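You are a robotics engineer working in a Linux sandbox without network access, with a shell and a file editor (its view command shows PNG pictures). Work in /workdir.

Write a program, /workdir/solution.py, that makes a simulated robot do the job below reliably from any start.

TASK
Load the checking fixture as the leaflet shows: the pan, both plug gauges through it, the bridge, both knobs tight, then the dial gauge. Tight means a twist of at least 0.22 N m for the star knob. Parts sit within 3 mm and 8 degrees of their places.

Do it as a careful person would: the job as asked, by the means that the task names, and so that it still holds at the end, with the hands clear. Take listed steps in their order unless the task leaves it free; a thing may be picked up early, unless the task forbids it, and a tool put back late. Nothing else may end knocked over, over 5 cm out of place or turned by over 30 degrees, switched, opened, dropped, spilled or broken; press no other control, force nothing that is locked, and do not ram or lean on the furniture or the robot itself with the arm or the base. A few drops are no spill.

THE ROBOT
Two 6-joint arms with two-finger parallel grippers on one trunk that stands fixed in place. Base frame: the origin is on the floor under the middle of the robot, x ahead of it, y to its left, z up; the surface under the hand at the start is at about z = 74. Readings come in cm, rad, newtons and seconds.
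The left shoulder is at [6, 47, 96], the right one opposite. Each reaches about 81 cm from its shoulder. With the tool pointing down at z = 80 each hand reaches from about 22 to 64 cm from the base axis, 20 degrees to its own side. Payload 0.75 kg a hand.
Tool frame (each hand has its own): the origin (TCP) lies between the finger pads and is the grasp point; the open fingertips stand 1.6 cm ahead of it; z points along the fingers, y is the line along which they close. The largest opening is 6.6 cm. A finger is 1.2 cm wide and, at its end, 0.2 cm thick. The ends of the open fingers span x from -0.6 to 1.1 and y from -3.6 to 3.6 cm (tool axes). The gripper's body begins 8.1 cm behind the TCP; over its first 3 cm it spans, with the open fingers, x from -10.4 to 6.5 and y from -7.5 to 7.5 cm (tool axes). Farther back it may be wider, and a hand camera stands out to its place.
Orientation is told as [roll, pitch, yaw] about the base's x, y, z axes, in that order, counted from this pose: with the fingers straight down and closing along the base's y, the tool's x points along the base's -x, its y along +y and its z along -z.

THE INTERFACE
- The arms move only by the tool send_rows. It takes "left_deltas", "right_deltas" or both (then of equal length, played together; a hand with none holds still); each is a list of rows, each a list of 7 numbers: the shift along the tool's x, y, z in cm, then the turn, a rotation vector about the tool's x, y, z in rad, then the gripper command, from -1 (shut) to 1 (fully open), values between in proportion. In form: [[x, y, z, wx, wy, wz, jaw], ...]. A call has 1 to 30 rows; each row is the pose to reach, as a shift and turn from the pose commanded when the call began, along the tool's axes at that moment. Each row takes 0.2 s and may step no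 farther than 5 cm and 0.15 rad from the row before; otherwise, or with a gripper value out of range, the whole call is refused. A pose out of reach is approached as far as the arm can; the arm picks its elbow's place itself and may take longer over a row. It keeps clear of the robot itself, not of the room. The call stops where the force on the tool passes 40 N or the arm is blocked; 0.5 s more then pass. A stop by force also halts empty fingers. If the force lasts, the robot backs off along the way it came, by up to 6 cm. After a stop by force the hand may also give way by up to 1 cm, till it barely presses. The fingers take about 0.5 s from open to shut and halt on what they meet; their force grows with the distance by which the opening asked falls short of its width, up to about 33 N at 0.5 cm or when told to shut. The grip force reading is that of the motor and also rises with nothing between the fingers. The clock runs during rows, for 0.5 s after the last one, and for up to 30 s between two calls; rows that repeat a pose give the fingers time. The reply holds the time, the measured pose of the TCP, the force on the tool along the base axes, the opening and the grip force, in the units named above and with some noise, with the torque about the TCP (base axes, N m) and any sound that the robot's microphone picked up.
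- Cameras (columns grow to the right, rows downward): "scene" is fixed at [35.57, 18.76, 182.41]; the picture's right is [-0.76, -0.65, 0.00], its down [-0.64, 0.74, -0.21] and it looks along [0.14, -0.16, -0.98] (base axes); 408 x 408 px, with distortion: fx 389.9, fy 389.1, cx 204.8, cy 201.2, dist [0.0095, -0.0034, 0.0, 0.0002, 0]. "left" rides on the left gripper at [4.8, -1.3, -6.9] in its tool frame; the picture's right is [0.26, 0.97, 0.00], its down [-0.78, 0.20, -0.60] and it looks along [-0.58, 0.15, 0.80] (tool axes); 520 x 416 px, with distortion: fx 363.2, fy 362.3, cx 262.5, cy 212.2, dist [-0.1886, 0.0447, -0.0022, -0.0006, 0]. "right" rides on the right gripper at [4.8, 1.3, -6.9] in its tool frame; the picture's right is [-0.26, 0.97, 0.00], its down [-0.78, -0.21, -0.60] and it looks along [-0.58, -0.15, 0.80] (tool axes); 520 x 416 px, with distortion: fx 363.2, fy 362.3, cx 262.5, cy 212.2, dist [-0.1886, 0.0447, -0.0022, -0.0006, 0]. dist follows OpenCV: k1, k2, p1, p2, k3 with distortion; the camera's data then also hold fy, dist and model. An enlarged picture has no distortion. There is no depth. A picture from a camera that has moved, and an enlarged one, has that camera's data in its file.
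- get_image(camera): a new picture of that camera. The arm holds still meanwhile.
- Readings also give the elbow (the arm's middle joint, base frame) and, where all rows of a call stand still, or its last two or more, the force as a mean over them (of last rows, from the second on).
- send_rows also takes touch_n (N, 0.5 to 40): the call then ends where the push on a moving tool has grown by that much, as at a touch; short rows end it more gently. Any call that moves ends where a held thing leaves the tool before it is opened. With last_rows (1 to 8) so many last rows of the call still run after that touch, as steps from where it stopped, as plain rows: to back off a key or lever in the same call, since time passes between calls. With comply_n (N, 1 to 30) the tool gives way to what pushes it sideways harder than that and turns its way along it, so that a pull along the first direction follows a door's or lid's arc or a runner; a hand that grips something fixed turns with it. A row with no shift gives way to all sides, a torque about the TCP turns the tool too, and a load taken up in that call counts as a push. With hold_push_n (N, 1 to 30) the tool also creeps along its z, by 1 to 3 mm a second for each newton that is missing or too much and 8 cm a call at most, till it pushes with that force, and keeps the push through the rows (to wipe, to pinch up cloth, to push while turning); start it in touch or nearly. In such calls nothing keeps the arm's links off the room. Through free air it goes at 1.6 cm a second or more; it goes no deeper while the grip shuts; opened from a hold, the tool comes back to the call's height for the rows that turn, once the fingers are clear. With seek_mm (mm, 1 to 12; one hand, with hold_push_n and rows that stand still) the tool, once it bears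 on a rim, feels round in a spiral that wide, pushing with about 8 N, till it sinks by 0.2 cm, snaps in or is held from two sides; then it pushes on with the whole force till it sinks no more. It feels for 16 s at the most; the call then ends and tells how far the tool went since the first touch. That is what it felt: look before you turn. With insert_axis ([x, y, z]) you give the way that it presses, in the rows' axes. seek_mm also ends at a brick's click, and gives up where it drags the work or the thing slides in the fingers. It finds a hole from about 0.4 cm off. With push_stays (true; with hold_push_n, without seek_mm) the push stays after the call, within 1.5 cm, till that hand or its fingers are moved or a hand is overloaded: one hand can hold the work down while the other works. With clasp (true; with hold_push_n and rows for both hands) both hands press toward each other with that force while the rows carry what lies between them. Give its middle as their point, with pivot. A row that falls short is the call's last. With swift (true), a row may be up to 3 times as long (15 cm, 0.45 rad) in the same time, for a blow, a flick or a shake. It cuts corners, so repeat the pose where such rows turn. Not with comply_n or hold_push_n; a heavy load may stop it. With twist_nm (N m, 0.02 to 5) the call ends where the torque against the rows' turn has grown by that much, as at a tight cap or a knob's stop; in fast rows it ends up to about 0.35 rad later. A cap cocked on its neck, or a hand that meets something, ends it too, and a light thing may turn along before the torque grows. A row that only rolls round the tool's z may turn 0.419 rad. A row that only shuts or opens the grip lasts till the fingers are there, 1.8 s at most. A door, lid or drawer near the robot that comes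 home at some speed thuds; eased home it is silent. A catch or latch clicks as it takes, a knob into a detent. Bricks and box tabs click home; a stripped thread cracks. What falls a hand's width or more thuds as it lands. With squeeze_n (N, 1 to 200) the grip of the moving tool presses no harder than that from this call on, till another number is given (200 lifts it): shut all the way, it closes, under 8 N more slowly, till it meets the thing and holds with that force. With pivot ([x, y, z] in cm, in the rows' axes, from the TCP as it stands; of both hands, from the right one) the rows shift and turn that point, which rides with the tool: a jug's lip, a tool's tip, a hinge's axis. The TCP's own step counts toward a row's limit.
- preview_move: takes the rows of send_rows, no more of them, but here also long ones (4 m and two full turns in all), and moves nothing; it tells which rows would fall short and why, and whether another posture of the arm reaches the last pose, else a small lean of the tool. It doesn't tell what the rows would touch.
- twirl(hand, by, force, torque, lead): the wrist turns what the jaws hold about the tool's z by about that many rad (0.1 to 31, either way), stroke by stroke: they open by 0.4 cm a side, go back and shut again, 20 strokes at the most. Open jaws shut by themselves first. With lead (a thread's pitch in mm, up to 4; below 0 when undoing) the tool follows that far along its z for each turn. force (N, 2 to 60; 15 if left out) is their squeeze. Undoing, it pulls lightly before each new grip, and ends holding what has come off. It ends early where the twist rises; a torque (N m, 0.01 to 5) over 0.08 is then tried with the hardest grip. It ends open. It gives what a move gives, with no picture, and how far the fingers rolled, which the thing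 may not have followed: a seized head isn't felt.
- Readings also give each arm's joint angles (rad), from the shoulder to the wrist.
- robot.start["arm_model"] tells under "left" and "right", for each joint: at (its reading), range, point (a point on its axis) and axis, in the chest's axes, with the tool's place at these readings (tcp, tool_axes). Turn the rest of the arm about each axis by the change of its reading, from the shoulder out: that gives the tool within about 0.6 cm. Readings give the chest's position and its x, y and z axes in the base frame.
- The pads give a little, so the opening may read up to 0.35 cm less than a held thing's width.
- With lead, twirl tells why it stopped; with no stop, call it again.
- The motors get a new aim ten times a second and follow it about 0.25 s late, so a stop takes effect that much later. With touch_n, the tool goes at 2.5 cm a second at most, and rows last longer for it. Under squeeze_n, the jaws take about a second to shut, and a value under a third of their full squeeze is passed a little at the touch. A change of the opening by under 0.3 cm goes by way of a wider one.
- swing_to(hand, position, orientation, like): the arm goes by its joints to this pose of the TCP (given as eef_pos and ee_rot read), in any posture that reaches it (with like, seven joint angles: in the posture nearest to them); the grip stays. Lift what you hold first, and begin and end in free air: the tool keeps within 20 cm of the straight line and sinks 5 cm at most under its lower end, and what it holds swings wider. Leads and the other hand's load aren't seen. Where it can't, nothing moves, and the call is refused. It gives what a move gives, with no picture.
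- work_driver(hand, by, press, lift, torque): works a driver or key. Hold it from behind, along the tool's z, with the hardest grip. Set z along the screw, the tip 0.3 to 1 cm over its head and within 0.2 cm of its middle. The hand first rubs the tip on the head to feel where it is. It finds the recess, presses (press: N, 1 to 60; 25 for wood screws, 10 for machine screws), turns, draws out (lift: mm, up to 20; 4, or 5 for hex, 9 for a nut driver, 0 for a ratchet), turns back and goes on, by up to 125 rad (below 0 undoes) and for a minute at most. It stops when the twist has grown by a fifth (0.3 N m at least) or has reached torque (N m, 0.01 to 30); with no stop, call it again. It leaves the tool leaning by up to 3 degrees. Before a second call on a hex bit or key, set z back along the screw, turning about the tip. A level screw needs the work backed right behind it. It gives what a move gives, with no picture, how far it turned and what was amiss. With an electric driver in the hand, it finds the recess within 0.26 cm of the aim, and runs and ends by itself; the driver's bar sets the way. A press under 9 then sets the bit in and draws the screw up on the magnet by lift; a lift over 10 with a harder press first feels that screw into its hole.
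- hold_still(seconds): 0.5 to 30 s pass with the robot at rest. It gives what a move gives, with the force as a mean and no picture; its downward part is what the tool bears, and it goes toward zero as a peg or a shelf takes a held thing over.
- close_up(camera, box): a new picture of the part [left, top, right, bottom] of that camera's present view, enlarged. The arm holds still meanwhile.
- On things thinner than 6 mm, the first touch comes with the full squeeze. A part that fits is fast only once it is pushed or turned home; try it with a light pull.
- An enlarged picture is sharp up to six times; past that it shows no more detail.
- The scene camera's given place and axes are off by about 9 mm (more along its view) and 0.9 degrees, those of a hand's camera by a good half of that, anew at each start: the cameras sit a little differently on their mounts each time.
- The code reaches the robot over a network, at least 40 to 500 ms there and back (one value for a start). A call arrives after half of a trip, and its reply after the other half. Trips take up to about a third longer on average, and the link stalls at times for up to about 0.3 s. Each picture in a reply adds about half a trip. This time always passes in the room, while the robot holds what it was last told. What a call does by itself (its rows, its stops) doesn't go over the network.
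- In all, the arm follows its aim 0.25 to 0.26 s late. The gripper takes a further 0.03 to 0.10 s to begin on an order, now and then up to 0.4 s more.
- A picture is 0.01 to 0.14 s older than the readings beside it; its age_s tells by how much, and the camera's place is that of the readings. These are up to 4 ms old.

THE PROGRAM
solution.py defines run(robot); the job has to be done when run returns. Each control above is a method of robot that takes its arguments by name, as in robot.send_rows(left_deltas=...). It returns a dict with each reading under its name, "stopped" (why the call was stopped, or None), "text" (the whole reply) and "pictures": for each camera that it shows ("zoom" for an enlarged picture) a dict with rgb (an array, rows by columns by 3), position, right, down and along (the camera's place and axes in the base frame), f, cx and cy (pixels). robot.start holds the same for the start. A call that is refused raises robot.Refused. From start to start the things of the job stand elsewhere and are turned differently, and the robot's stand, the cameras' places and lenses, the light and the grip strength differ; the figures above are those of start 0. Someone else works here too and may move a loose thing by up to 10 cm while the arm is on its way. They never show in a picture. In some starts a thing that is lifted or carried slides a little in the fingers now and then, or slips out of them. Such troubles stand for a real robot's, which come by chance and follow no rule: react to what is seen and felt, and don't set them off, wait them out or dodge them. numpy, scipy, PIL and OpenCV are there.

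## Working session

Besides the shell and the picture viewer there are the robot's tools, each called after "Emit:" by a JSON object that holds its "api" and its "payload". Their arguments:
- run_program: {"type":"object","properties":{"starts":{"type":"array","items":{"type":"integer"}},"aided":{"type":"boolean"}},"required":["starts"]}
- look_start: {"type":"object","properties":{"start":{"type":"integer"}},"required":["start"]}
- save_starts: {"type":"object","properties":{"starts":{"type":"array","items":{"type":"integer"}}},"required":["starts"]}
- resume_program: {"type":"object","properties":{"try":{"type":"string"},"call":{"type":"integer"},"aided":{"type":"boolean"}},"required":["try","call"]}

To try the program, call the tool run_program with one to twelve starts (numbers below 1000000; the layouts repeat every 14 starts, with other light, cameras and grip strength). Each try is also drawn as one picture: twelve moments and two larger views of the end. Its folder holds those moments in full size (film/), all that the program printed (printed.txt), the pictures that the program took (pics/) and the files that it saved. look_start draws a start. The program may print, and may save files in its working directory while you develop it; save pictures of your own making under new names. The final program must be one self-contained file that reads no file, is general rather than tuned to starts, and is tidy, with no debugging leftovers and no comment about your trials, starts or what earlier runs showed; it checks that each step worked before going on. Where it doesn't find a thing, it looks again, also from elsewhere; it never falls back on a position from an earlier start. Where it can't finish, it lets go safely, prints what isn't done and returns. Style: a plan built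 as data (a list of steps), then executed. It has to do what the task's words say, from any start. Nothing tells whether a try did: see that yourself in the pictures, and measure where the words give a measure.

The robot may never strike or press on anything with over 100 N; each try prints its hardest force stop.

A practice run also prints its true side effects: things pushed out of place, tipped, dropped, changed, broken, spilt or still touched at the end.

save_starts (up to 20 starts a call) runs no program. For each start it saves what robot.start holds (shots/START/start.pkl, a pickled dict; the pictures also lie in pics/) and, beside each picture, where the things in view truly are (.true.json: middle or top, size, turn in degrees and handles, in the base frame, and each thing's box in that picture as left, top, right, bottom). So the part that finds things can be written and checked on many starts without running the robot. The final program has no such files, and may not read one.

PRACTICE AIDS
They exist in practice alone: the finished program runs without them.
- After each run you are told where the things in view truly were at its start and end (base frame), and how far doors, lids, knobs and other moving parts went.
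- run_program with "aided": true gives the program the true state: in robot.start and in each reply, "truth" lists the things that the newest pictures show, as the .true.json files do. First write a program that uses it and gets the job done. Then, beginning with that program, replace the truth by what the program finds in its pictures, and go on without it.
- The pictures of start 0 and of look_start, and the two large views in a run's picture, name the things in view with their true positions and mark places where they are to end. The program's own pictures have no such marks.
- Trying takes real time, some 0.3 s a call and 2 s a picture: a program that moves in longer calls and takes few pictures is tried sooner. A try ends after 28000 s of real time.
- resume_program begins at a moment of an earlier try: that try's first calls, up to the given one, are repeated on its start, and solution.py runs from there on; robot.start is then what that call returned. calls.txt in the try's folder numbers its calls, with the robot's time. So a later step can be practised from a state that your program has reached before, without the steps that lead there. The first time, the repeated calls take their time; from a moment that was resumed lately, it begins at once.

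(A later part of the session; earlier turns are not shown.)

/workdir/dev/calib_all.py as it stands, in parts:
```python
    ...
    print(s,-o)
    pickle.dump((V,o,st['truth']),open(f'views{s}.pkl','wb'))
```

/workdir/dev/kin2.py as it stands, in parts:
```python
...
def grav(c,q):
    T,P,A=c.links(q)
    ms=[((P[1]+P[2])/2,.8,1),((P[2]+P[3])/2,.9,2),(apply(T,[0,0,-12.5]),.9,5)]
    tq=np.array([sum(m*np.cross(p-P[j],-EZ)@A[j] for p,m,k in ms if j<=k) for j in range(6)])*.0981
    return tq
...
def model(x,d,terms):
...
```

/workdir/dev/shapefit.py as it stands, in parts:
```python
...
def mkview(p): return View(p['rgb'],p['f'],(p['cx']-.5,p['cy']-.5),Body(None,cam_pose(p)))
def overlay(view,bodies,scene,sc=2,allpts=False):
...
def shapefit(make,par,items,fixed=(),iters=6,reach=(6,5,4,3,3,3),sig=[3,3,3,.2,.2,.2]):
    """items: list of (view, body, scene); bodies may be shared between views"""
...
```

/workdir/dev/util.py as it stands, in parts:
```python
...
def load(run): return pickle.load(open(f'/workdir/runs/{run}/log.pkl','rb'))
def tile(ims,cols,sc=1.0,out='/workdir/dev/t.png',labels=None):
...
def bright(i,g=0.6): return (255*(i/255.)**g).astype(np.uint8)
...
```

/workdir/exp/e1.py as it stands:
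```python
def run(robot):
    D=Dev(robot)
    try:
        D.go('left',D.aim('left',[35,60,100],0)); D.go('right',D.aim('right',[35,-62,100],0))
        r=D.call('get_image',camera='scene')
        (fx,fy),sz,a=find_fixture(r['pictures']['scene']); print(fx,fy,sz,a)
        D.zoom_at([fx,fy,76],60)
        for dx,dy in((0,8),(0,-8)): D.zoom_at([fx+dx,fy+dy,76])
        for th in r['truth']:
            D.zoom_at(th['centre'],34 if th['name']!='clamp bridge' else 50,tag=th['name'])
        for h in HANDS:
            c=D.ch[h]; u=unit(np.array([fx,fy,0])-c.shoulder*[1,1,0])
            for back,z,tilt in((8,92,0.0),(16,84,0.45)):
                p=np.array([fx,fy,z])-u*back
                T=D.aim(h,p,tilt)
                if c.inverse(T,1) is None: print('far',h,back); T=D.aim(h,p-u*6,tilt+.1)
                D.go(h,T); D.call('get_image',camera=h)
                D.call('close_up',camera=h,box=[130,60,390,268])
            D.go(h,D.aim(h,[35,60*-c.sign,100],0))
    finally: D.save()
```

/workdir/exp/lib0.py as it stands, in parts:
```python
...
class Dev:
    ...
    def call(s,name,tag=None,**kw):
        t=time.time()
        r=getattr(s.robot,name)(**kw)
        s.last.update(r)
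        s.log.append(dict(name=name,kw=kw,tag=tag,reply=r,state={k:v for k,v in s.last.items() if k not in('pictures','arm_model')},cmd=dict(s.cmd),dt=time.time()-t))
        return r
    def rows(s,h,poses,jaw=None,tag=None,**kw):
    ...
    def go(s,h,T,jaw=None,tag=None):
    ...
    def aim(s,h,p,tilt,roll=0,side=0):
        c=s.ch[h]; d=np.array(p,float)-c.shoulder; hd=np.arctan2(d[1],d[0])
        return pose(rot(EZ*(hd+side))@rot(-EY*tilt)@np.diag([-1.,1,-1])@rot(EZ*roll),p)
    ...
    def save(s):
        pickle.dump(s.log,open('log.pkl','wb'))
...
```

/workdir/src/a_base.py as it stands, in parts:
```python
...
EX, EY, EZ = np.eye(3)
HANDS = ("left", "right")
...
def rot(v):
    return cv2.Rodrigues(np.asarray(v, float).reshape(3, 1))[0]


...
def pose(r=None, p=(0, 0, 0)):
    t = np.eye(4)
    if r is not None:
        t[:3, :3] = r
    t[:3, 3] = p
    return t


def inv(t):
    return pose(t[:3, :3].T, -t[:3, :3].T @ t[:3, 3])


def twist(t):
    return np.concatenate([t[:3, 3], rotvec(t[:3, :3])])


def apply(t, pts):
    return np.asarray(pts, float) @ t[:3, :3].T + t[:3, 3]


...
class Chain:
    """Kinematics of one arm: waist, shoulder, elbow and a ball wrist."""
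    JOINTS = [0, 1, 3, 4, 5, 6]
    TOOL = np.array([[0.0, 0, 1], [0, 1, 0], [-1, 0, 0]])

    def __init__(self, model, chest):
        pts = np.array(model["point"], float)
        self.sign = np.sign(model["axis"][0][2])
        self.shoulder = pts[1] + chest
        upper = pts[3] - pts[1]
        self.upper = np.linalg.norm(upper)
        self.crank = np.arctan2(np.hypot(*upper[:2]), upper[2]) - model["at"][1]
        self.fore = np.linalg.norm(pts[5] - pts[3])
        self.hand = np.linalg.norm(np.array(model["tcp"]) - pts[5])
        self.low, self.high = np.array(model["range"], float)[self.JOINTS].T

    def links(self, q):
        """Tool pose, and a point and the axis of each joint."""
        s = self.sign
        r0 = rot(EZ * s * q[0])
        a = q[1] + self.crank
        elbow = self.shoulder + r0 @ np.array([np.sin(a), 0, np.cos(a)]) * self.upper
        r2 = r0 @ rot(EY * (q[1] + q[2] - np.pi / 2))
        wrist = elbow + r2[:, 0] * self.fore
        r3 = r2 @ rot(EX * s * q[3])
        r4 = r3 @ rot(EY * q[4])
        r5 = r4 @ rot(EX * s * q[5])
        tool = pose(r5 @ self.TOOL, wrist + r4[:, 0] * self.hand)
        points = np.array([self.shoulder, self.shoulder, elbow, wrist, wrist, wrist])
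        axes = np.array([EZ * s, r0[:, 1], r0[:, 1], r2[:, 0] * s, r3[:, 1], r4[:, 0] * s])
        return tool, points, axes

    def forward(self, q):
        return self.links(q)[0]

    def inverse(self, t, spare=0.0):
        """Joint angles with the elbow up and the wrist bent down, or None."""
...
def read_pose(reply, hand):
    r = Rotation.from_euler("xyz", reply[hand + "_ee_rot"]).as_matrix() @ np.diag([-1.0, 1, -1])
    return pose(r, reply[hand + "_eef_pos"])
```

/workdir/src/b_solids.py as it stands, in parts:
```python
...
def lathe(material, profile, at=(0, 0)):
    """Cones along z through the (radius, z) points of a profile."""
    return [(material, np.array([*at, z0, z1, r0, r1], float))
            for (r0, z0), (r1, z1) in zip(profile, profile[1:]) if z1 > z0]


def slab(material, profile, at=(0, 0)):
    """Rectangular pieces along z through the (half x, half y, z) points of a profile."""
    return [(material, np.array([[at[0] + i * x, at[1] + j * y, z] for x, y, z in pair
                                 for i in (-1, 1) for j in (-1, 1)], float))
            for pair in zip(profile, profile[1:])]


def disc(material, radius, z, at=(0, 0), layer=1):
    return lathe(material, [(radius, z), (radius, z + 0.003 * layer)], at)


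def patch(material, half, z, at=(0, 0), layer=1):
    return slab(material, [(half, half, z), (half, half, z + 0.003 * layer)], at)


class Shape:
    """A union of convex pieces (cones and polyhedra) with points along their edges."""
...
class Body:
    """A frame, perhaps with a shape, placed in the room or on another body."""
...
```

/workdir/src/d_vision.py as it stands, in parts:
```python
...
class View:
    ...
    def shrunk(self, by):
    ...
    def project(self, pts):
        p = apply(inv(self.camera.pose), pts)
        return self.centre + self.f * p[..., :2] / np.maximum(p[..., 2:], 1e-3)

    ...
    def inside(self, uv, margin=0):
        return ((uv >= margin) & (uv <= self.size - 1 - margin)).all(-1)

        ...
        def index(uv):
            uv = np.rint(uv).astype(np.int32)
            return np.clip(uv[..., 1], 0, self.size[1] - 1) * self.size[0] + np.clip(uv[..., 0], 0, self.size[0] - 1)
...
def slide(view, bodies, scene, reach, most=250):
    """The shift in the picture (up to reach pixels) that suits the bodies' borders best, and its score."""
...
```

View /workdir/dev/t.png

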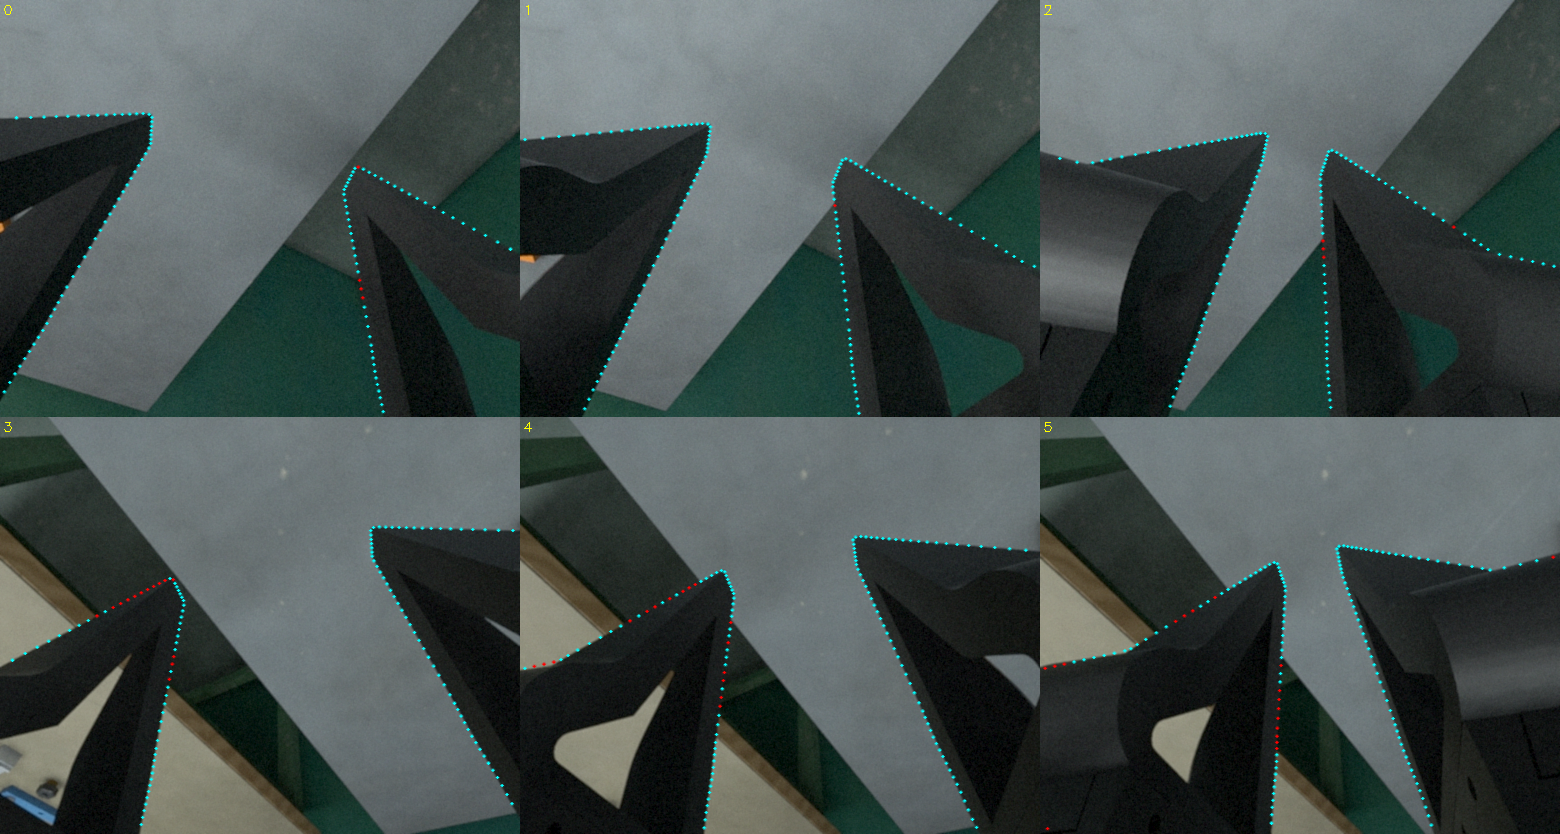

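```bash
cd /workdir/dev && export OMP_NUM_THREADS=1 && cat > fit_parts.py <<'E'
from shapefit import *
P=lambda p: type('P',(),p)
def m_round(p):
    g=P(p); return Shape(lathe('steel',[(g.r0,0),(g.r1,g.z1),(g.r1,g.z2)])+lathe('green',[(g.R-.06,g.z2),(g.R,g.z2+.06),(g.R,g.H-g.c),(g.R-g.c,g.H)]),.2)
def m_square(p):
    g=P(p); q=lambda L:[(r,r,z) for r,z in L]; return Shape(slab('steel',q([(g.r0,0),(g.r1,g.z1),(g.r1,g.z2)]))+slab('yellow',q([(g.R,g.z2),(g.R,g.H-g.c),(g.R-g.c,g.H)])),.2)
def m_dial(p):
    g=P(p); return Shape(lathe('steel',[(g.r0,0),(g.r1,g.z0),(g.r1,g.z1),(g.r2a,g.z1),(g.r2,g.z2),(g.r2,g.z3),(g.r3,g.z3),(g.r3,g.z4)])+lathe('black',[(g.R-g.c0,g.z4),(g.R,g.z4+g.c0),(g.R,g.H-g.c1),(g.R-g.c1,g.H)])+disc('white',g.face,g.H),.2)
def m_knob(p):
    g=P(p); s=lathe('brass',[(g.hub,0),(g.hub,g.z1)])+disc('hole',g.hole,g.H)
    prof=lambda r:[(r-g.c0,g.z1),(r,g.z1+g.h0),(r,g.H-g.h1),(r-g.c1,g.H)]
    s+=lathe('black',prof(g.core))
    for a in np.arange(6)*np.pi/3: s+=lathe('black',prof(g.lr),(g.R-g.lr)*np.array([np.cos(a),np.sin(a)]))
    return Shape(s,.2)
def m_bridge(p):
    g=P(p); s=slab('orange',[(g.X,g.Y,0),(g.X,g.Y,g.H)])
    for x,r in((-g.d,g.r),(0,g.rm),(g.d,g.r)): s+=disc('hole',r,g.H,(x,0))
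    return Shape(s,.3)
def m_pan(p):
    g=P(p); s=slab('steel',[(g.X,g.Y,0),(g.X,g.Y,g.fl)])
    for i in(-1,1): s+=slab('steel',[(g.X,g.t/2,0),(g.X,g.t/2,g.H)],(0,i*(g.Y-g.t/2)))+slab('steel',[(g.t/2,g.Y,0),(g.t/2,g.Y,g.H)],(i*(g.X-g.t/2),0))
    a=(g.gx,g.gy); s+=disc('green',g.g0,g.fl,a)+disc('steel',g.g1,g.fl,a,2)+disc('any',g.g2,g.fl,a,3)
    a=(g.yx,g.yy); s+=patch('yellow',g.y0,g.fl,a)+patch('steel',g.y1,g.fl,a,2)+patch('any',g.y2,g.fl,a,3)
    return Shape(s,.3)
K={'round plug gauge':(m_round,dict(r0=.5,r1=.6,z1=.15,z2=1.3,R=.9,H=4.4,c=.1),1),
'square plug gauge':(m_square,dict(r0=.5,r1=.6,z1=.15,z2=1.3,R=.85,H=4.4,c=.06),4),
'dial gauge':(m_dial,dict(r0=.12,r1=.2,z0=.15,z1=1.7,r2a=.3,r2=.4,z2=1.9,z3=3.8,r3=.7,z4=4.3,R=2.1,c0=.15,c1=.15,H=6,face=1.85),1),
'star knob':(m_knob,dict(hub=.9,z1=.8,hole=.42,H=2,c0=.15,h0=.15,c1=.15,h1=.15,core=1.48,lr=.6,R=1.7),6),
'clamp bridge':(m_bridge,dict(X=12.2,Y=1.3,H=1.2,d=10.6,r=.47,rm=.47),0),
'cover pan':(m_pan,dict(X=7.5,Y=5,H=2.8,fl=.2,t=.2,gx=-4.5,gy=-2.8,yx=4.5,yy=2.8,g0=1.2,g1=.87,g2=.66,y0=1.2,y1=.87,y2=.66),0)}
ims=[]
for name in K:
    if len(sys.argv)>1 and not any(a in name for a in sys.argv[1:]): continue
    make,par,fold=K[name]; S=make(par); items=[]
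    for s in (5,9,1,12):
        V,o,truth=pickle.load(open(f'views{s}.pkl','rb'))
        for th in truth:
            if th['name']!=name: continue
            c=np.array(th['centre'])+o; vs=[]
            for d in V:
                if d['tag']==name or (d['tag']=='kin' and fold==0):
                    v=mkview(d['pic']); v.camera.local=d['cam']
                    if v.inside(v.project(c),20) and (fold==0 or d['h']!='scene'): vs.append(v)
            if len(vs)<2: continue
            vs=vs[:6]; t=np.radians(th['tilt']); y=np.radians(th['yaw']); best=[]
            for az in (np.arange(24)*np.pi/12 if 0<t<3 else [y] if fold else [y,y+np.pi]):
                for sp in (np.arange(3)*2*np.pi/fold/3 if fold>1 else [0]):
                    R=rot(EZ*az)@rot(EY*t)@rot(EZ*sp); b=Body(S,pose(R,c-R@S.centre))
                    best.append((sum(slide(v.shrunk(6),[b],[],3)[1] for v in vs),b))
            b=max(best,key=lambda x:x[0])[1]
            fit([(v.shrunk(3),b) for v in vs],[],{b:[.3]*3+[.2]*3},(8,5,4)); fit([(v,b) for v in vs],[],{b:[.3]*3+[.2]*3},(8,5))
            for v in vs:
                bb=Body(S,b.local.copy()); bb.c=c; items.append((v,bb,[]))
    fixed={'clamp bridge':['X'],'cover pan':['X','t']}.get(name,['H'] if name!='star knob' else ['R'])
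    for k in range(2): shapefit(make,par,items,fixed=fixed,sig=[.1,.1,.1,.01,.01,.03])
    print(name,len(items),np.round([np.linalg.norm(apply(b.pose,b.shape.centre)-v.eye)/np.linalg.norm(b.c-v.eye) for v,b,_ in items],3))
    ims+=[overlay(v,[b],[]) for v,b,_ in items[1::len(items)//2]][:2]
tile(ims,4,.43)
E
time timeout 550 python3 fit_parts.py
```

```text
support 0.76 r0=0.458(±0.01) r1=0.598 z1=0.124 z2=1.216 R=0.892 c=0.096(±0.01)
support 0.761 r0=0.421(±0.04) r1=0.598 z1=0.127(±0.01) z2=1.220(±0.01) R=0.891 c=0.095(±0.01)
round plug gauge 12 [1.017 1.013 1.024 1.    0.978 1.002 0.989 0.997 0.999 0.988 0.981 0.975]
support 0.816 r0=0.513(±0.01) r1=0.608 z1=0.118(±0.02) z2=1.208(±0.01) R=0.824 c=0.069(±0.01)
support 0.816 r0=0.516(±0.01) r1=0.608 z1=0.116(±0.02) z2=1.207(±0.01) R=0.824 c=0.069(±0.01)
square plug gauge 8 [0.987 0.985 0.987 0.993 0.987 0.984 0.989 0.989]
support 0.71 r0=0.102 r1=0.198 z0=0.211(±0.02) z1=1.784(±0.06) r2a=0.295(±0.05) r2=0.402 z2=1.909(±0.02) z3=3.755(±0.01) r3=0.700 z4=4.373 R=2.101 c0=0.142 c1=0.134 face=1.915
support 0.715 r0=0.103 r1=0.197 z0=0.180(±0.02) z1=1.778(±0.06) r2a=0.290(±0.05) r2=0.401 z2=1.905(±0.01) z3=3.756(±0.01) r3=0.700 z4=4.371 R=2.100 c0=0.146 c1=0.133 face=1.914
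dial gauge 11 [1.015 1.008 1.03  0.996 0.992 0.975 0.992 0.978 0.984 0.983 0.985]
support 0.598 hub=0.853 z1=0.759(±0.01) hole=0.440 H=1.942 c0=0.215(±0.02) h0=0.169(±0.01) c1=0.099 h1=0.119 core=1.535 lr=0.702
support 0.6 hub=0.853 z1=0.777(±0.01) hole=0.440 H=1.940 c0=0.187(±0.02) h0=0.152(±0.01) c1=0.096 h1=0.121 core=1.537 lr=0.707
star knob 16 [1.022 1.023 1.04  1.035 1.011 1.009 0.999 0.983 0.986 1.001 0.994 0.996 1.003 1.003 1.    0.997]
support 0.654 Y=1.294 H=1.160 d=10.612 r=0.435 rm=0.406
support 0.66 Y=1.291 H=1.159 d=10.611 r=0.435 rm=0.407
clamp bridge 24 [1.    1.001 1.012 0.995 0.999 1.003 1.005 0.993 0.999 0.986 0.988 1.001 0.998 0.995 0.98  0.989 0.997 0.998 1.005 0.999 0.994 0.993 0.983 0.995]
support 0.457 Y=4.991 H=2.880(±0.01) fl=0.224(±0.01) gx=-4.531 gy=-2.832 yx=4.557 yy=2.823 g0=1.191 g1=0.871 g2=0.639 y0=1.151 y1=0.839 y2=0.652
support 0.461 Y=4.990 H=2.924(±0.01) fl=0.244(±0.01) gx=-4.541 gy=-2.840 yx=4.561 yy=2.827 g0=1.193 g1=0.872 g2=0.637 y0=1.153 y1=0.840 y2=0.652
cover pan 24 [1.007 1.02  1.011 1.038 0.997 1.009 1.013 1.007 1.004 0.994 0.996 1.026 1.002 0.99  1.001 1.005 1.003 1.01  1.    0.995 0.994 1.004 0.995 1.003]
real	0m47.829s
user	0m29.743s
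sys	0m1.203s
```

View /workdir/dev/t.png

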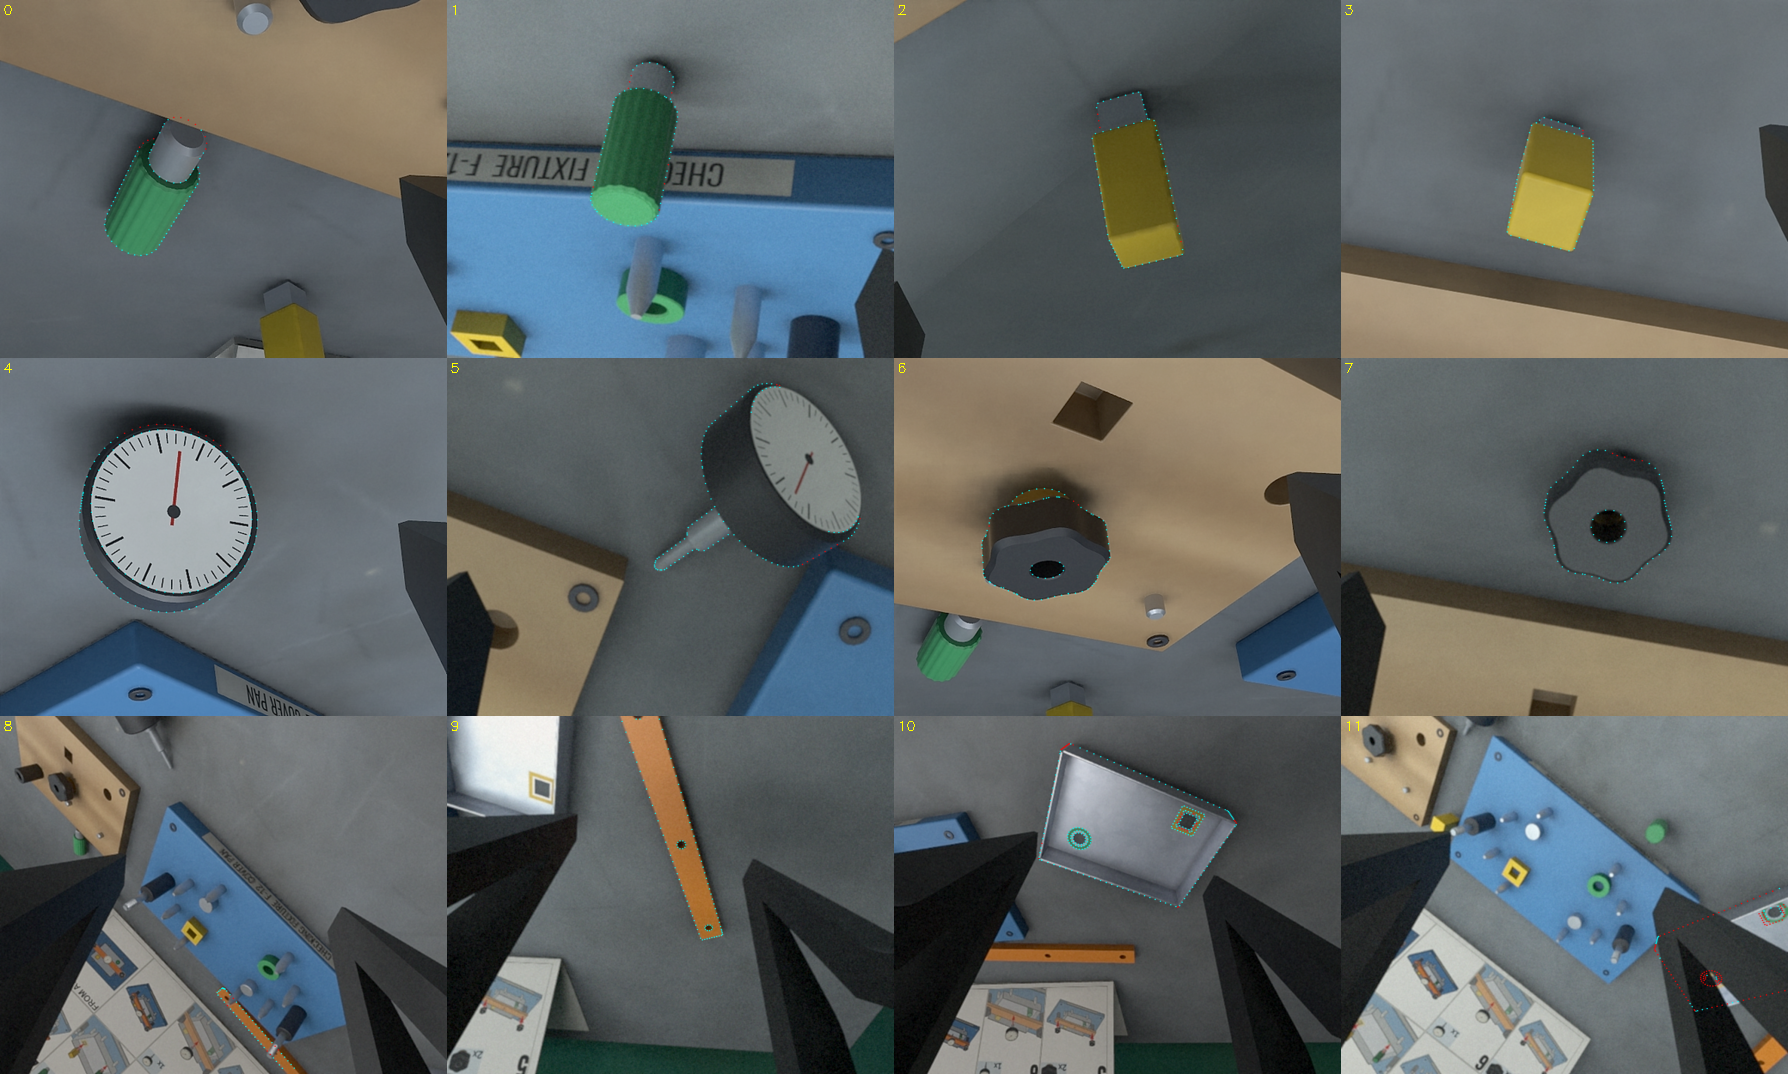

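```bash
cd /workdir && cat > exp/e4.py <<'E'

def swing(D,h,T):
    e=Rotation.from_matrix(T[:3,:3]@np.diag([-1.,1,-1])).as_euler('xyz'); q=D.ch[h].inverse(T)
    D.cmd[h]=T; return D.call('swing_to',tag='swing',hand=h,position=T[:3,3].tolist(),orientation=e.tolist(),like=np.insert(q,2,0).tolist())
def run(robot):
    D=Dev(robot); rng=np.random.default_rng(1)
    try:
        for h in HANDS: swing(D,h,D.aim(h,[28,-62*D.ch[h].sign,102],0))
        for x in (0,136,272):
            for y in (0,136,272): D.call('close_up',camera='scene',box=[x,y,x+136,y+136],tag='mosaic')
        for h in HANDS:
            c=D.ch[h]; s=-c.sign
            for p,tilt,roll,side in (([38,35*s,88],0,0,0),([45,20*s,90],0,1.5,0),([52,10*s,90],.05,0,0),([52,0,90],.5,0,0),([52,0,91],.8,0,.6),([52,0,91],.8,2.5,-.6),([40,35*s,88],-.6,0,0)):
                T=D.aim(h,p,tilt,roll,side); D.go(h,T); q0=c.inverse(T); u=np.radians([1,1,-1,1,1,1.]); a0=0
                for a in (-4,-5,-1,0):
                    n=3 if abs(a-a0)<2 else 5
                    D.rows(h,[c.forward(q0+u*(a0+(a-a0)*k/n)) for k in range(1,n+1)],tag=('band',h,np.sign(u*(a-a0)))); a0=a
            if h=='right':
                T=D.aim(h,[33,-47,80],0); D.go(h,T,jaw=-1)
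                for z in (77,76,75.5,75,74.5,74,73.5):
                    T=D.aim(h,[33,-47,z],0); D.go(h,T,tag='press')
                D.go(h,D.aim(h,[33,-47,80],0))
                D.rows(h,[D.aim(h,[33,-47,z],0) for z in np.arange(79.5,72,-.5)],tag='touch',touch_n=8)
                D.cmd[h]=read_pose(D.last,h); D.call('hold_still',seconds=1,tag='touch')
                D.go(h,D.aim(h,[33,-47,86],0))
            swing(D,h,D.aim(h,[28,62*s,102],0))
    finally: D.save()
E
cat src/a_base.py exp/lib0.py exp/e4.py > solution.py
```

```text
(no output)
```

Emit:
{"api": "run_program", "payload": {"starts": [0,7,10], "aided": true}}

```text
start 0: the program ran to its end; ended at 184 s after 98 calls; force stops 1, the hardest at 42 N; side effects: none; picture: runs/007_start0/film.png
truly, at the start (base frame, cm): cover pan middle [38.1, 19.7, 75.4], turned 51.0 degrees; round plug gauge middle [38.4, -17.1, 76.2], turned -150.0 degrees; square plug gauge middle [71.6, -21.3, 76.2], turned -119.0 degrees; clamp bridge middle [62.3, 34.4, 74.6], turned 80.0 degrees; dial gauge middle [59.0, -28.4, 77.7], turned 121.0 degrees; star knob middle [48.2, -31.8, 75.0], turned -22.0 degrees; star knob middle [48.8, -17.2, 75.0], turned -9.0 degrees
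truly, at the end (base frame, cm): cover pan middle [38.1, 19.7, 75.4], turned 51.0 degrees; round plug gauge middle [38.4, -17.1, 76.2], turned -150.0 degrees; square plug gauge middle [71.6, -21.3, 76.2], turned -119.0 degrees; clamp bridge middle [62.3, 34.4, 74.6], turned 80.0 degrees; dial gauge middle [59.0, -28.4, 77.7], turned 121.0 degrees; star knob middle [48.2, -31.8, 75.0], turned -22.0 degrees; star knob middle [48.8, -17.2, 75.0], turned -9.0 degrees

start 7: the program ran to its end; ended at 183 s after 98 calls; force stops 2, the hardest at 51 N; side effects: none; picture: runs/007_start7/film.png
truly, at the start (base frame, cm): 
truly, at the end (base frame, cm):

start 10: the program ran to its end; ended at 164 s after 98 calls; force stops 2, the hardest at 54 N; side effects: none; picture: runs/007_start10/film.png
truly, at the start (base frame, cm): cover pan middle [34.5, 30.0, 75.4], turned 57.0 degrees; round plug gauge middle [36.2, -27.9, 76.2], turned -164.0 degrees; square plug gauge middle [50.3, -18.4, 76.2], turned 149.0 degrees; clamp bridge middle [65.4, 28.5, 74.6], turned -35.0 degrees; dial gauge middle [64.8, -32.6, 75.3], turned -114.0 degrees; star knob middle [61.6, -18.7, 75.0], turned -6.0 degrees; star knob middle [39.7, -18.5, 75.0], turned 89.0 degrees
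truly, at the end (base frame, cm): cover pan middle [34.5, 30.0, 75.4], turned 57.0 degrees; round plug gauge middle [36.2, -27.9, 76.2], turned -164.0 degrees; square plug gauge middle [50.3, -18.4, 76.2], turned 149.0 degrees; clamp bridge middle [65.4, 28.5, 74.6], turned -35.0 degrees; dial gauge middle [64.8, -32.6, 75.3], turned -114.0 degrees; star knob middle [61.6, -18.7, 75.0], turned -6.0 degrees; star knob middle [39.7, -18.5, 75.0], turned 89.0 degrees
```

```bash
cd /workdir/dev && export OMP_NUM_THREADS=1 && cat > band.py <<'E'
from kin2 import *
R=[]
for s in (0,7,10):
    L=load(f'007_start{s}'); st=L[0]['reply']; ch={h:Chain(st['arm_model'][h],np.array(st['chest position'])) for h in HANDS}
    for k,l in enumerate(L):
        t=l.get('tag')
        if isinstance(t,tuple):
            h=t[1]; c=ch[h]; q=c.inverse(read_pose(l['state'],h)); qc=c.inverse(l['cmd'][h]); R.append((s,h,t[2],np.degrees(q-qc),grav(c,q),q))
        if s==0 and t in('press','touch'): print(t,l['cmd']['right'][2,3],l['state']['right_eef_pos'],l['state']['right_wrist_force'],l['reply']['stopped'])
        if s==0 and t=='swing': print('swing',l['state']['time_s']-L[k-1].get('state',st)['time_s'])
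for r in R[28:56]: print(r[2][1],r[3].round(2),r[4][1:5].round(2))
for s in (0,7,10):
  for h in HANDS:
    out=f'{s} {h[0]}'
    for j in range(6):
        rr=[r for r in R if r[0]==s and r[1]==h]; e=np.array([r[3][j] for r in rr]); sg=np.array([r[2][j] for r in rr]); g=np.array([r[4][j] for r in rr])
        A=np.column_stack([g,-sg,-sg*abs(g)]) if j in(1,2) else np.column_stack([g,-sg]) if j in (3,4) else -sg[:,None]
        x=np.linalg.lstsq(A,e,rcond=None)[0]; out+=f' | {x.round(3)} {np.std(e-A@x):.2f}'
    print(out)
E
python3 band.py
```

```text
swing 2.8
swing 2.3
swing 2.0
press 77.0 [32.96, -46.94, 76.97] [1.1, 1.3, 3.9] None
press 76.0 [32.92, -46.94, 75.9] [2.2, 0.9, 3.0] None
press 75.49999999999999 [32.96, -46.98, 75.6] [-1.5, 0.3, 18.7] None
press 74.99999999999999 [32.97, -47.0, 75.57] [-8.9, 0.1, 37.8] None
press 74.49999999999999 [33.04, -47.06, 75.59] [-4.9, -1.5, 17.1] None
press 73.99999999999999 [33.04, -47.06, 75.59] [-3.2, -0.4, 9.9] stopped in row 1 (right hand): the force on the tool passed its limit at 42 N (the readings are from after the stop); the commanded pose is now the measured one
press 73.5 [33.05, -47.07, 75.58] [-7.4, 0.2, 21.0] None
touch 72.5 [33.27, -47.03, 75.63] [-0.3, -1.0, -0.5] stopped in row 15 (right hand): the force on the tool changed by as much as was asked; the commanded pose now lies on the row's line, as far along as the tool got
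touch 75.63 [33.32, -47.04, 75.62] [5.8, -0.5, 5.6] None
swing 1.6999999999999886
-1.0 [0.28 1.76 0.07 0.16 0.18 0.2 ] [5.02 3.22 0.03 0.02]
-1.0 [ 0.1   1.83 -0.13  0.24  0.34 -0.05] [4.93 3.23 0.03 0.03]
1.0 [ 0.17  0.32  0.33 -0.33 -0.07  0.19] [5.22 3.25 0.01 0.  ]
1.0 [-0.16  0.32  0.51 -0.14 -0.15 -0.2 ] [ 5.31  3.22  0.   -0.01]
-1.0 [ 0.31  2.65 -0.43  0.24  0.67  0.25] [7.71 3.71 0.04 0.01]
-1.0 [ 0.41  2.63 -0.17 -0.06  0.24  0.35] [7.62 3.72 0.05 0.03]
1.0 [-0.07  0.12  1.19 -0.14 -0.58  0.09] [7.77 3.72 0.01 0.  ]
1.0 [-0.01 -0.02  1.31 -0.28 -0.8  -0.16] [ 7.84  3.71  0.   -0.01]
-1.0 [ 0.06  2.25  1.28  0.11 -0.15  0.03] [9.99 4.01 0.04 0.04]
-1.0 [ 0.02  2.95 -0.25  0.2   0.51 -0.15] [9.99 4.03 0.06 0.05]
1.0 [-0.16  1.08 -0.49 -0.14  0.45 -0.25] [10.07  4.    0.01  0.03]
1.0 [-0.1   0.84 -0.07 -0.28  0.26 -0.08] [10.09  3.99  0.    0.02]
-1.0 [ 0.22  3.25 -0.34  0.11  0.45  0.11] [9.89 4.23 0.03 0.32]
-1.0 [ 0.07  2.95  0.25  0.33  0.2  -0.07] [9.82 4.24 0.04 0.33]
1.0 [-0.2   0.61  0.68 -0.38 -0.11 -0.36] [9.92 4.24 0.01 0.31]
1.0 [-0.28  0.59  0.56  0.1  -0.01 -0.54] [ 9.97  4.23 -0.    0.3 ]
-1.0 [ 0.06  2.59  0.82  0.51  0.04 -0.42] [ 9.55  4.12 -0.27  0.22]
-1.0 [ 0.04  3.09 -0.08  0.12  0.42 -0.17] [ 9.53  4.13 -0.25  0.23]
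1.0 [-0.25  0.59  0.13 -0.96  0.29  0.47] [ 9.66  4.17 -0.29  0.21]
1.0 [-0.34  0.65  0.16 -0.61  0.38  0.  ] [ 9.72  4.16 -0.31  0.19]
-1.0 [0.14 2.76 0.23 0.36 0.19 0.26] [9.58 4.14 0.31 0.18]
-1.0 [ 0.16  3.15 -0.57  0.72  0.65 -0.15] [9.56 4.16 0.31 0.19]
1.0 [-0.19  0.56  0.39  0.44 -0.03 -0.64] [9.66 4.17 0.31 0.2 ]
1.0 [-0.28  0.06  1.16 -0.23 -0.61  0.03] [9.68 4.16 0.31 0.19]
-1.0 [ 0.29  2.76 -0.34  0.05  0.14  0.37] [ 7.45  3.08  0.04 -0.36]
-1.0 [ 0.17  2.55 -0.19  0.25  0.08  0.09] [ 7.36  3.09  0.05 -0.35]
1.0 [-0.32  0.08  0.81 -0.23 -0.48 -0.33] [ 7.52  3.12  0.01 -0.37]
1.0 [-0.06  0.03  1.12 -0.18 -0.69  0.14] [ 7.59  3.1   0.   -0.38]
0 l | [0.105] 0.10 | [0.176 0.49  0.084] 0.15 | [0.095 0.535 0.011] 0.20 | [0.627 0.208] 0.13 | [0.31  0.357] 0.16 | [0.081] 0.21
0 r | [0.163] 0.12 | [0.18  0.768 0.043] 0.27 | [ 0.074  1.504 -0.324] 0.48 | [0.92  0.226] 0.21 | [0.653 0.213] 0.30 | [0.082] 0.26
7 l | [0.166] 0.08 | [0.165 0.405 0.092] 0.17 | [ 0.119  0.656 -0.013] 0.30 | [0.376 0.247] 0.19 | [0.223 0.277] 0.23 | [0.073] 0.20
7 r | [0.112] 0.08 | [0.167 0.657 0.076] 0.19 | [0.12  0.321 0.056] 0.33 | [0.386 0.176] 0.14 | [0.561 0.27 ] 0.26 | [0.14] 0.23
10 l | [0.167] 0.07 | [0.176 0.438 0.094] 0.12 | [0.088 0.477 0.027] 0.22 | [0.883 0.158] 0.18 | [0.518 0.32 ] 0.19 | [0.175] 0.20
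10 r | [0.177] 0.08 | [0.181 0.633 0.069] 0.15 | [0.055 0.371 0.03 ] 0.31 | [0.65  0.163] 0.22 | [0.615 0.321] 0.25 | [0.168] 0.23
```

```bash
cd /workdir/dev && export OMP_NUM_THREADS=1 && python3 - <<'E'
s=open('../src/a_base.py').read()
a=s.index('    def __init__(self, model, chest):'); b=s.index('    def links(self, q):')
s=s[:a]+'''    upper, crank, fore, hand = 30.585, 0.196, 30.0, 19.974

    def __init__(self, model, chest):
        self.sign = np.sign(model["axis"][0][2])
        self.shoulder = np.array(model["point"][1]) + np.round(chest, 1)
        self.low, self.high = np.array(model["range"], float)[self.JOINTS].T

'''+s[b:]
s=s.replace("[-1, 0, 0]])\n\n    upper","[-1, 0, 0]])\n    upper")
open('../src/a_base.py','w').write(s)
s=open('band.py').read()
s=s.replace("q=c.inverse(read_pose(l['state'],h));","q=np.array(l['state'][h+'_joint angles'])[c.JOINTS]; N.append(twist(inv(c.forward(q))@read_pose(l['state'],h)));").replace("R=[]","R=[];N=[]").replace("if s==0 and t","if s==-1 and t")
s=s.replace("for r in R[28:56]: print(r[2][1],r[3].round(2),r[4][1:5].round(2))","for r in R[36:52]: print(r[2][1],r[3].round(2),r[5][2])\nprint(np.mean(N,0)*10,np.std(N,0)*10)")
open('band.py','w').write(s)
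E
python3 band.py; cat > mos.py <<'E'
from shapefit import *
def mosaic(pics):
    f=pics[0]['f']; cx=max(p['cx']*f/p['f'] for p in pics); cy=max(p['cy']*f/p['f'] for p in pics)
    M=np.zeros((1224,1224,3),np.uint8)
    for p in pics:
        k=f/p['f']; cv2.warpAffine(p['rgb'],np.array([[k,0,cx-k*p['cx']],[0,k,cy-k*p['cy']]]),(1224,1224),M,cv2.INTER_LINEAR,cv2.BORDER_TRANSPARENT)
    return {**pics[0],'rgb':M,'cx':cx,'cy':cy}
L=load('007_start10'); p=mosaic([l['reply']['pictures']['zoom'] for l in L if l.get('tag')=='mosaic']); v=mkview(p)
x,y=np.mgrid[100:10:-.125,70:-70:-.125]
im=bright(cv2.remap(v.rgb,v.project(np.stack([x,y,0*x+74],-1)).astype(np.float32),None,cv2.INTER_CUBIC),.7); g=im.copy()
g[::80]=255; g[:,::80]=255; tile([cv2.addWeighted(im,.7,g,.3,0)],1,1.2)
E
python3 mos.py
```

```text
-1.0 [-0.03  2.21  1.35  0.22 -0.16 -0.12] 0.634
-1.0 [-0.01  3.09 -0.57  0.19  0.72 -0.21] 0.618
1.0 [-0.23  1.04 -0.34 -0.2   0.44 -0.31] 0.552
1.0 [-0.14  0.9  -0.26 -0.29  0.42 -0.11] 0.536
-1.0 [ 0.21  3.2  -0.37  0.1   0.5  -0.  ] 0.915
-1.0 [ 0.06  2.94  0.18  0.3   0.3  -0.09] 0.942
1.0 [-0.21  0.6   0.51 -0.32  0.02 -0.48] 0.878
1.0 [-0.29  0.52  0.6   0.11 -0.   -0.56] 0.862
-1.0 [ 0.03  2.63  0.68  0.52  0.08 -0.51] 1.122
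-1.0 [ 0.    3.05 -0.09  0.08  0.45 -0.31] 1.126
1.0 [-0.27  0.54  0.19 -0.99  0.29  0.39] 1.061
1.0 [-0.36  0.63  0.1  -0.56  0.49  0.02] 1.042
-1.0 [0.16 2.75 0.27 0.38 0.09 0.16] 1.115
-1.0 [ 0.13  3.06 -0.38  0.58  0.46 -0.16] 1.121
1.0 [-0.26  0.43  0.58  0.41 -0.21 -0.54] 1.068
1.0 [-0.23  0.06  1.18 -0.24 -0.64 -0.11] 1.061
[-0.085  0.032  0.023 -0.    -0.008  0.001] [0.29  0.335 0.313 0.009 0.011 0.014]
0 l | [0.097] 0.10 | [0.177 0.565 0.075] 0.14 | [0.086 0.562 0.001] 0.22 | [0.67  0.204] 0.14 | [0.263 0.35 ] 0.18 | [0.068] 0.21
0 r | [0.164] 0.13 | [0.18  0.788 0.042] 0.27 | [ 0.07   1.457 -0.31 ] 0.48 | [0.866 0.219] 0.20 | [0.6   0.211] 0.31 | [0.072] 0.24
7 l | [0.159] 0.08 | [0.166 0.366 0.095] 0.18 | [ 0.112  0.77  -0.044] 0.32 | [0.56 0.25] 0.16 | [0.233 0.263] 0.22 | [0.04] 0.19
7 r | [0.105] 0.08 | [0.169 0.587 0.086] 0.18 | [0.112 0.266 0.073] 0.32 | [0.618 0.205] 0.17 | [0.55  0.284] 0.25 | [0.124] 0.22
10 l | [0.158] 0.07 | [0.176 0.426 0.096] 0.10 | [0.084 0.398 0.049] 0.18 | [0.722 0.154] 0.19 | [0.513 0.323] 0.18 | [0.178] 0.17
10 r | [0.176] 0.08 | [0.184 0.562 0.077] 0.17 | [0.048 0.29  0.051] 0.31 | [0.596 0.174] 0.20 | [0.762 0.334] 0.26 | [0.164] 0.20
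```

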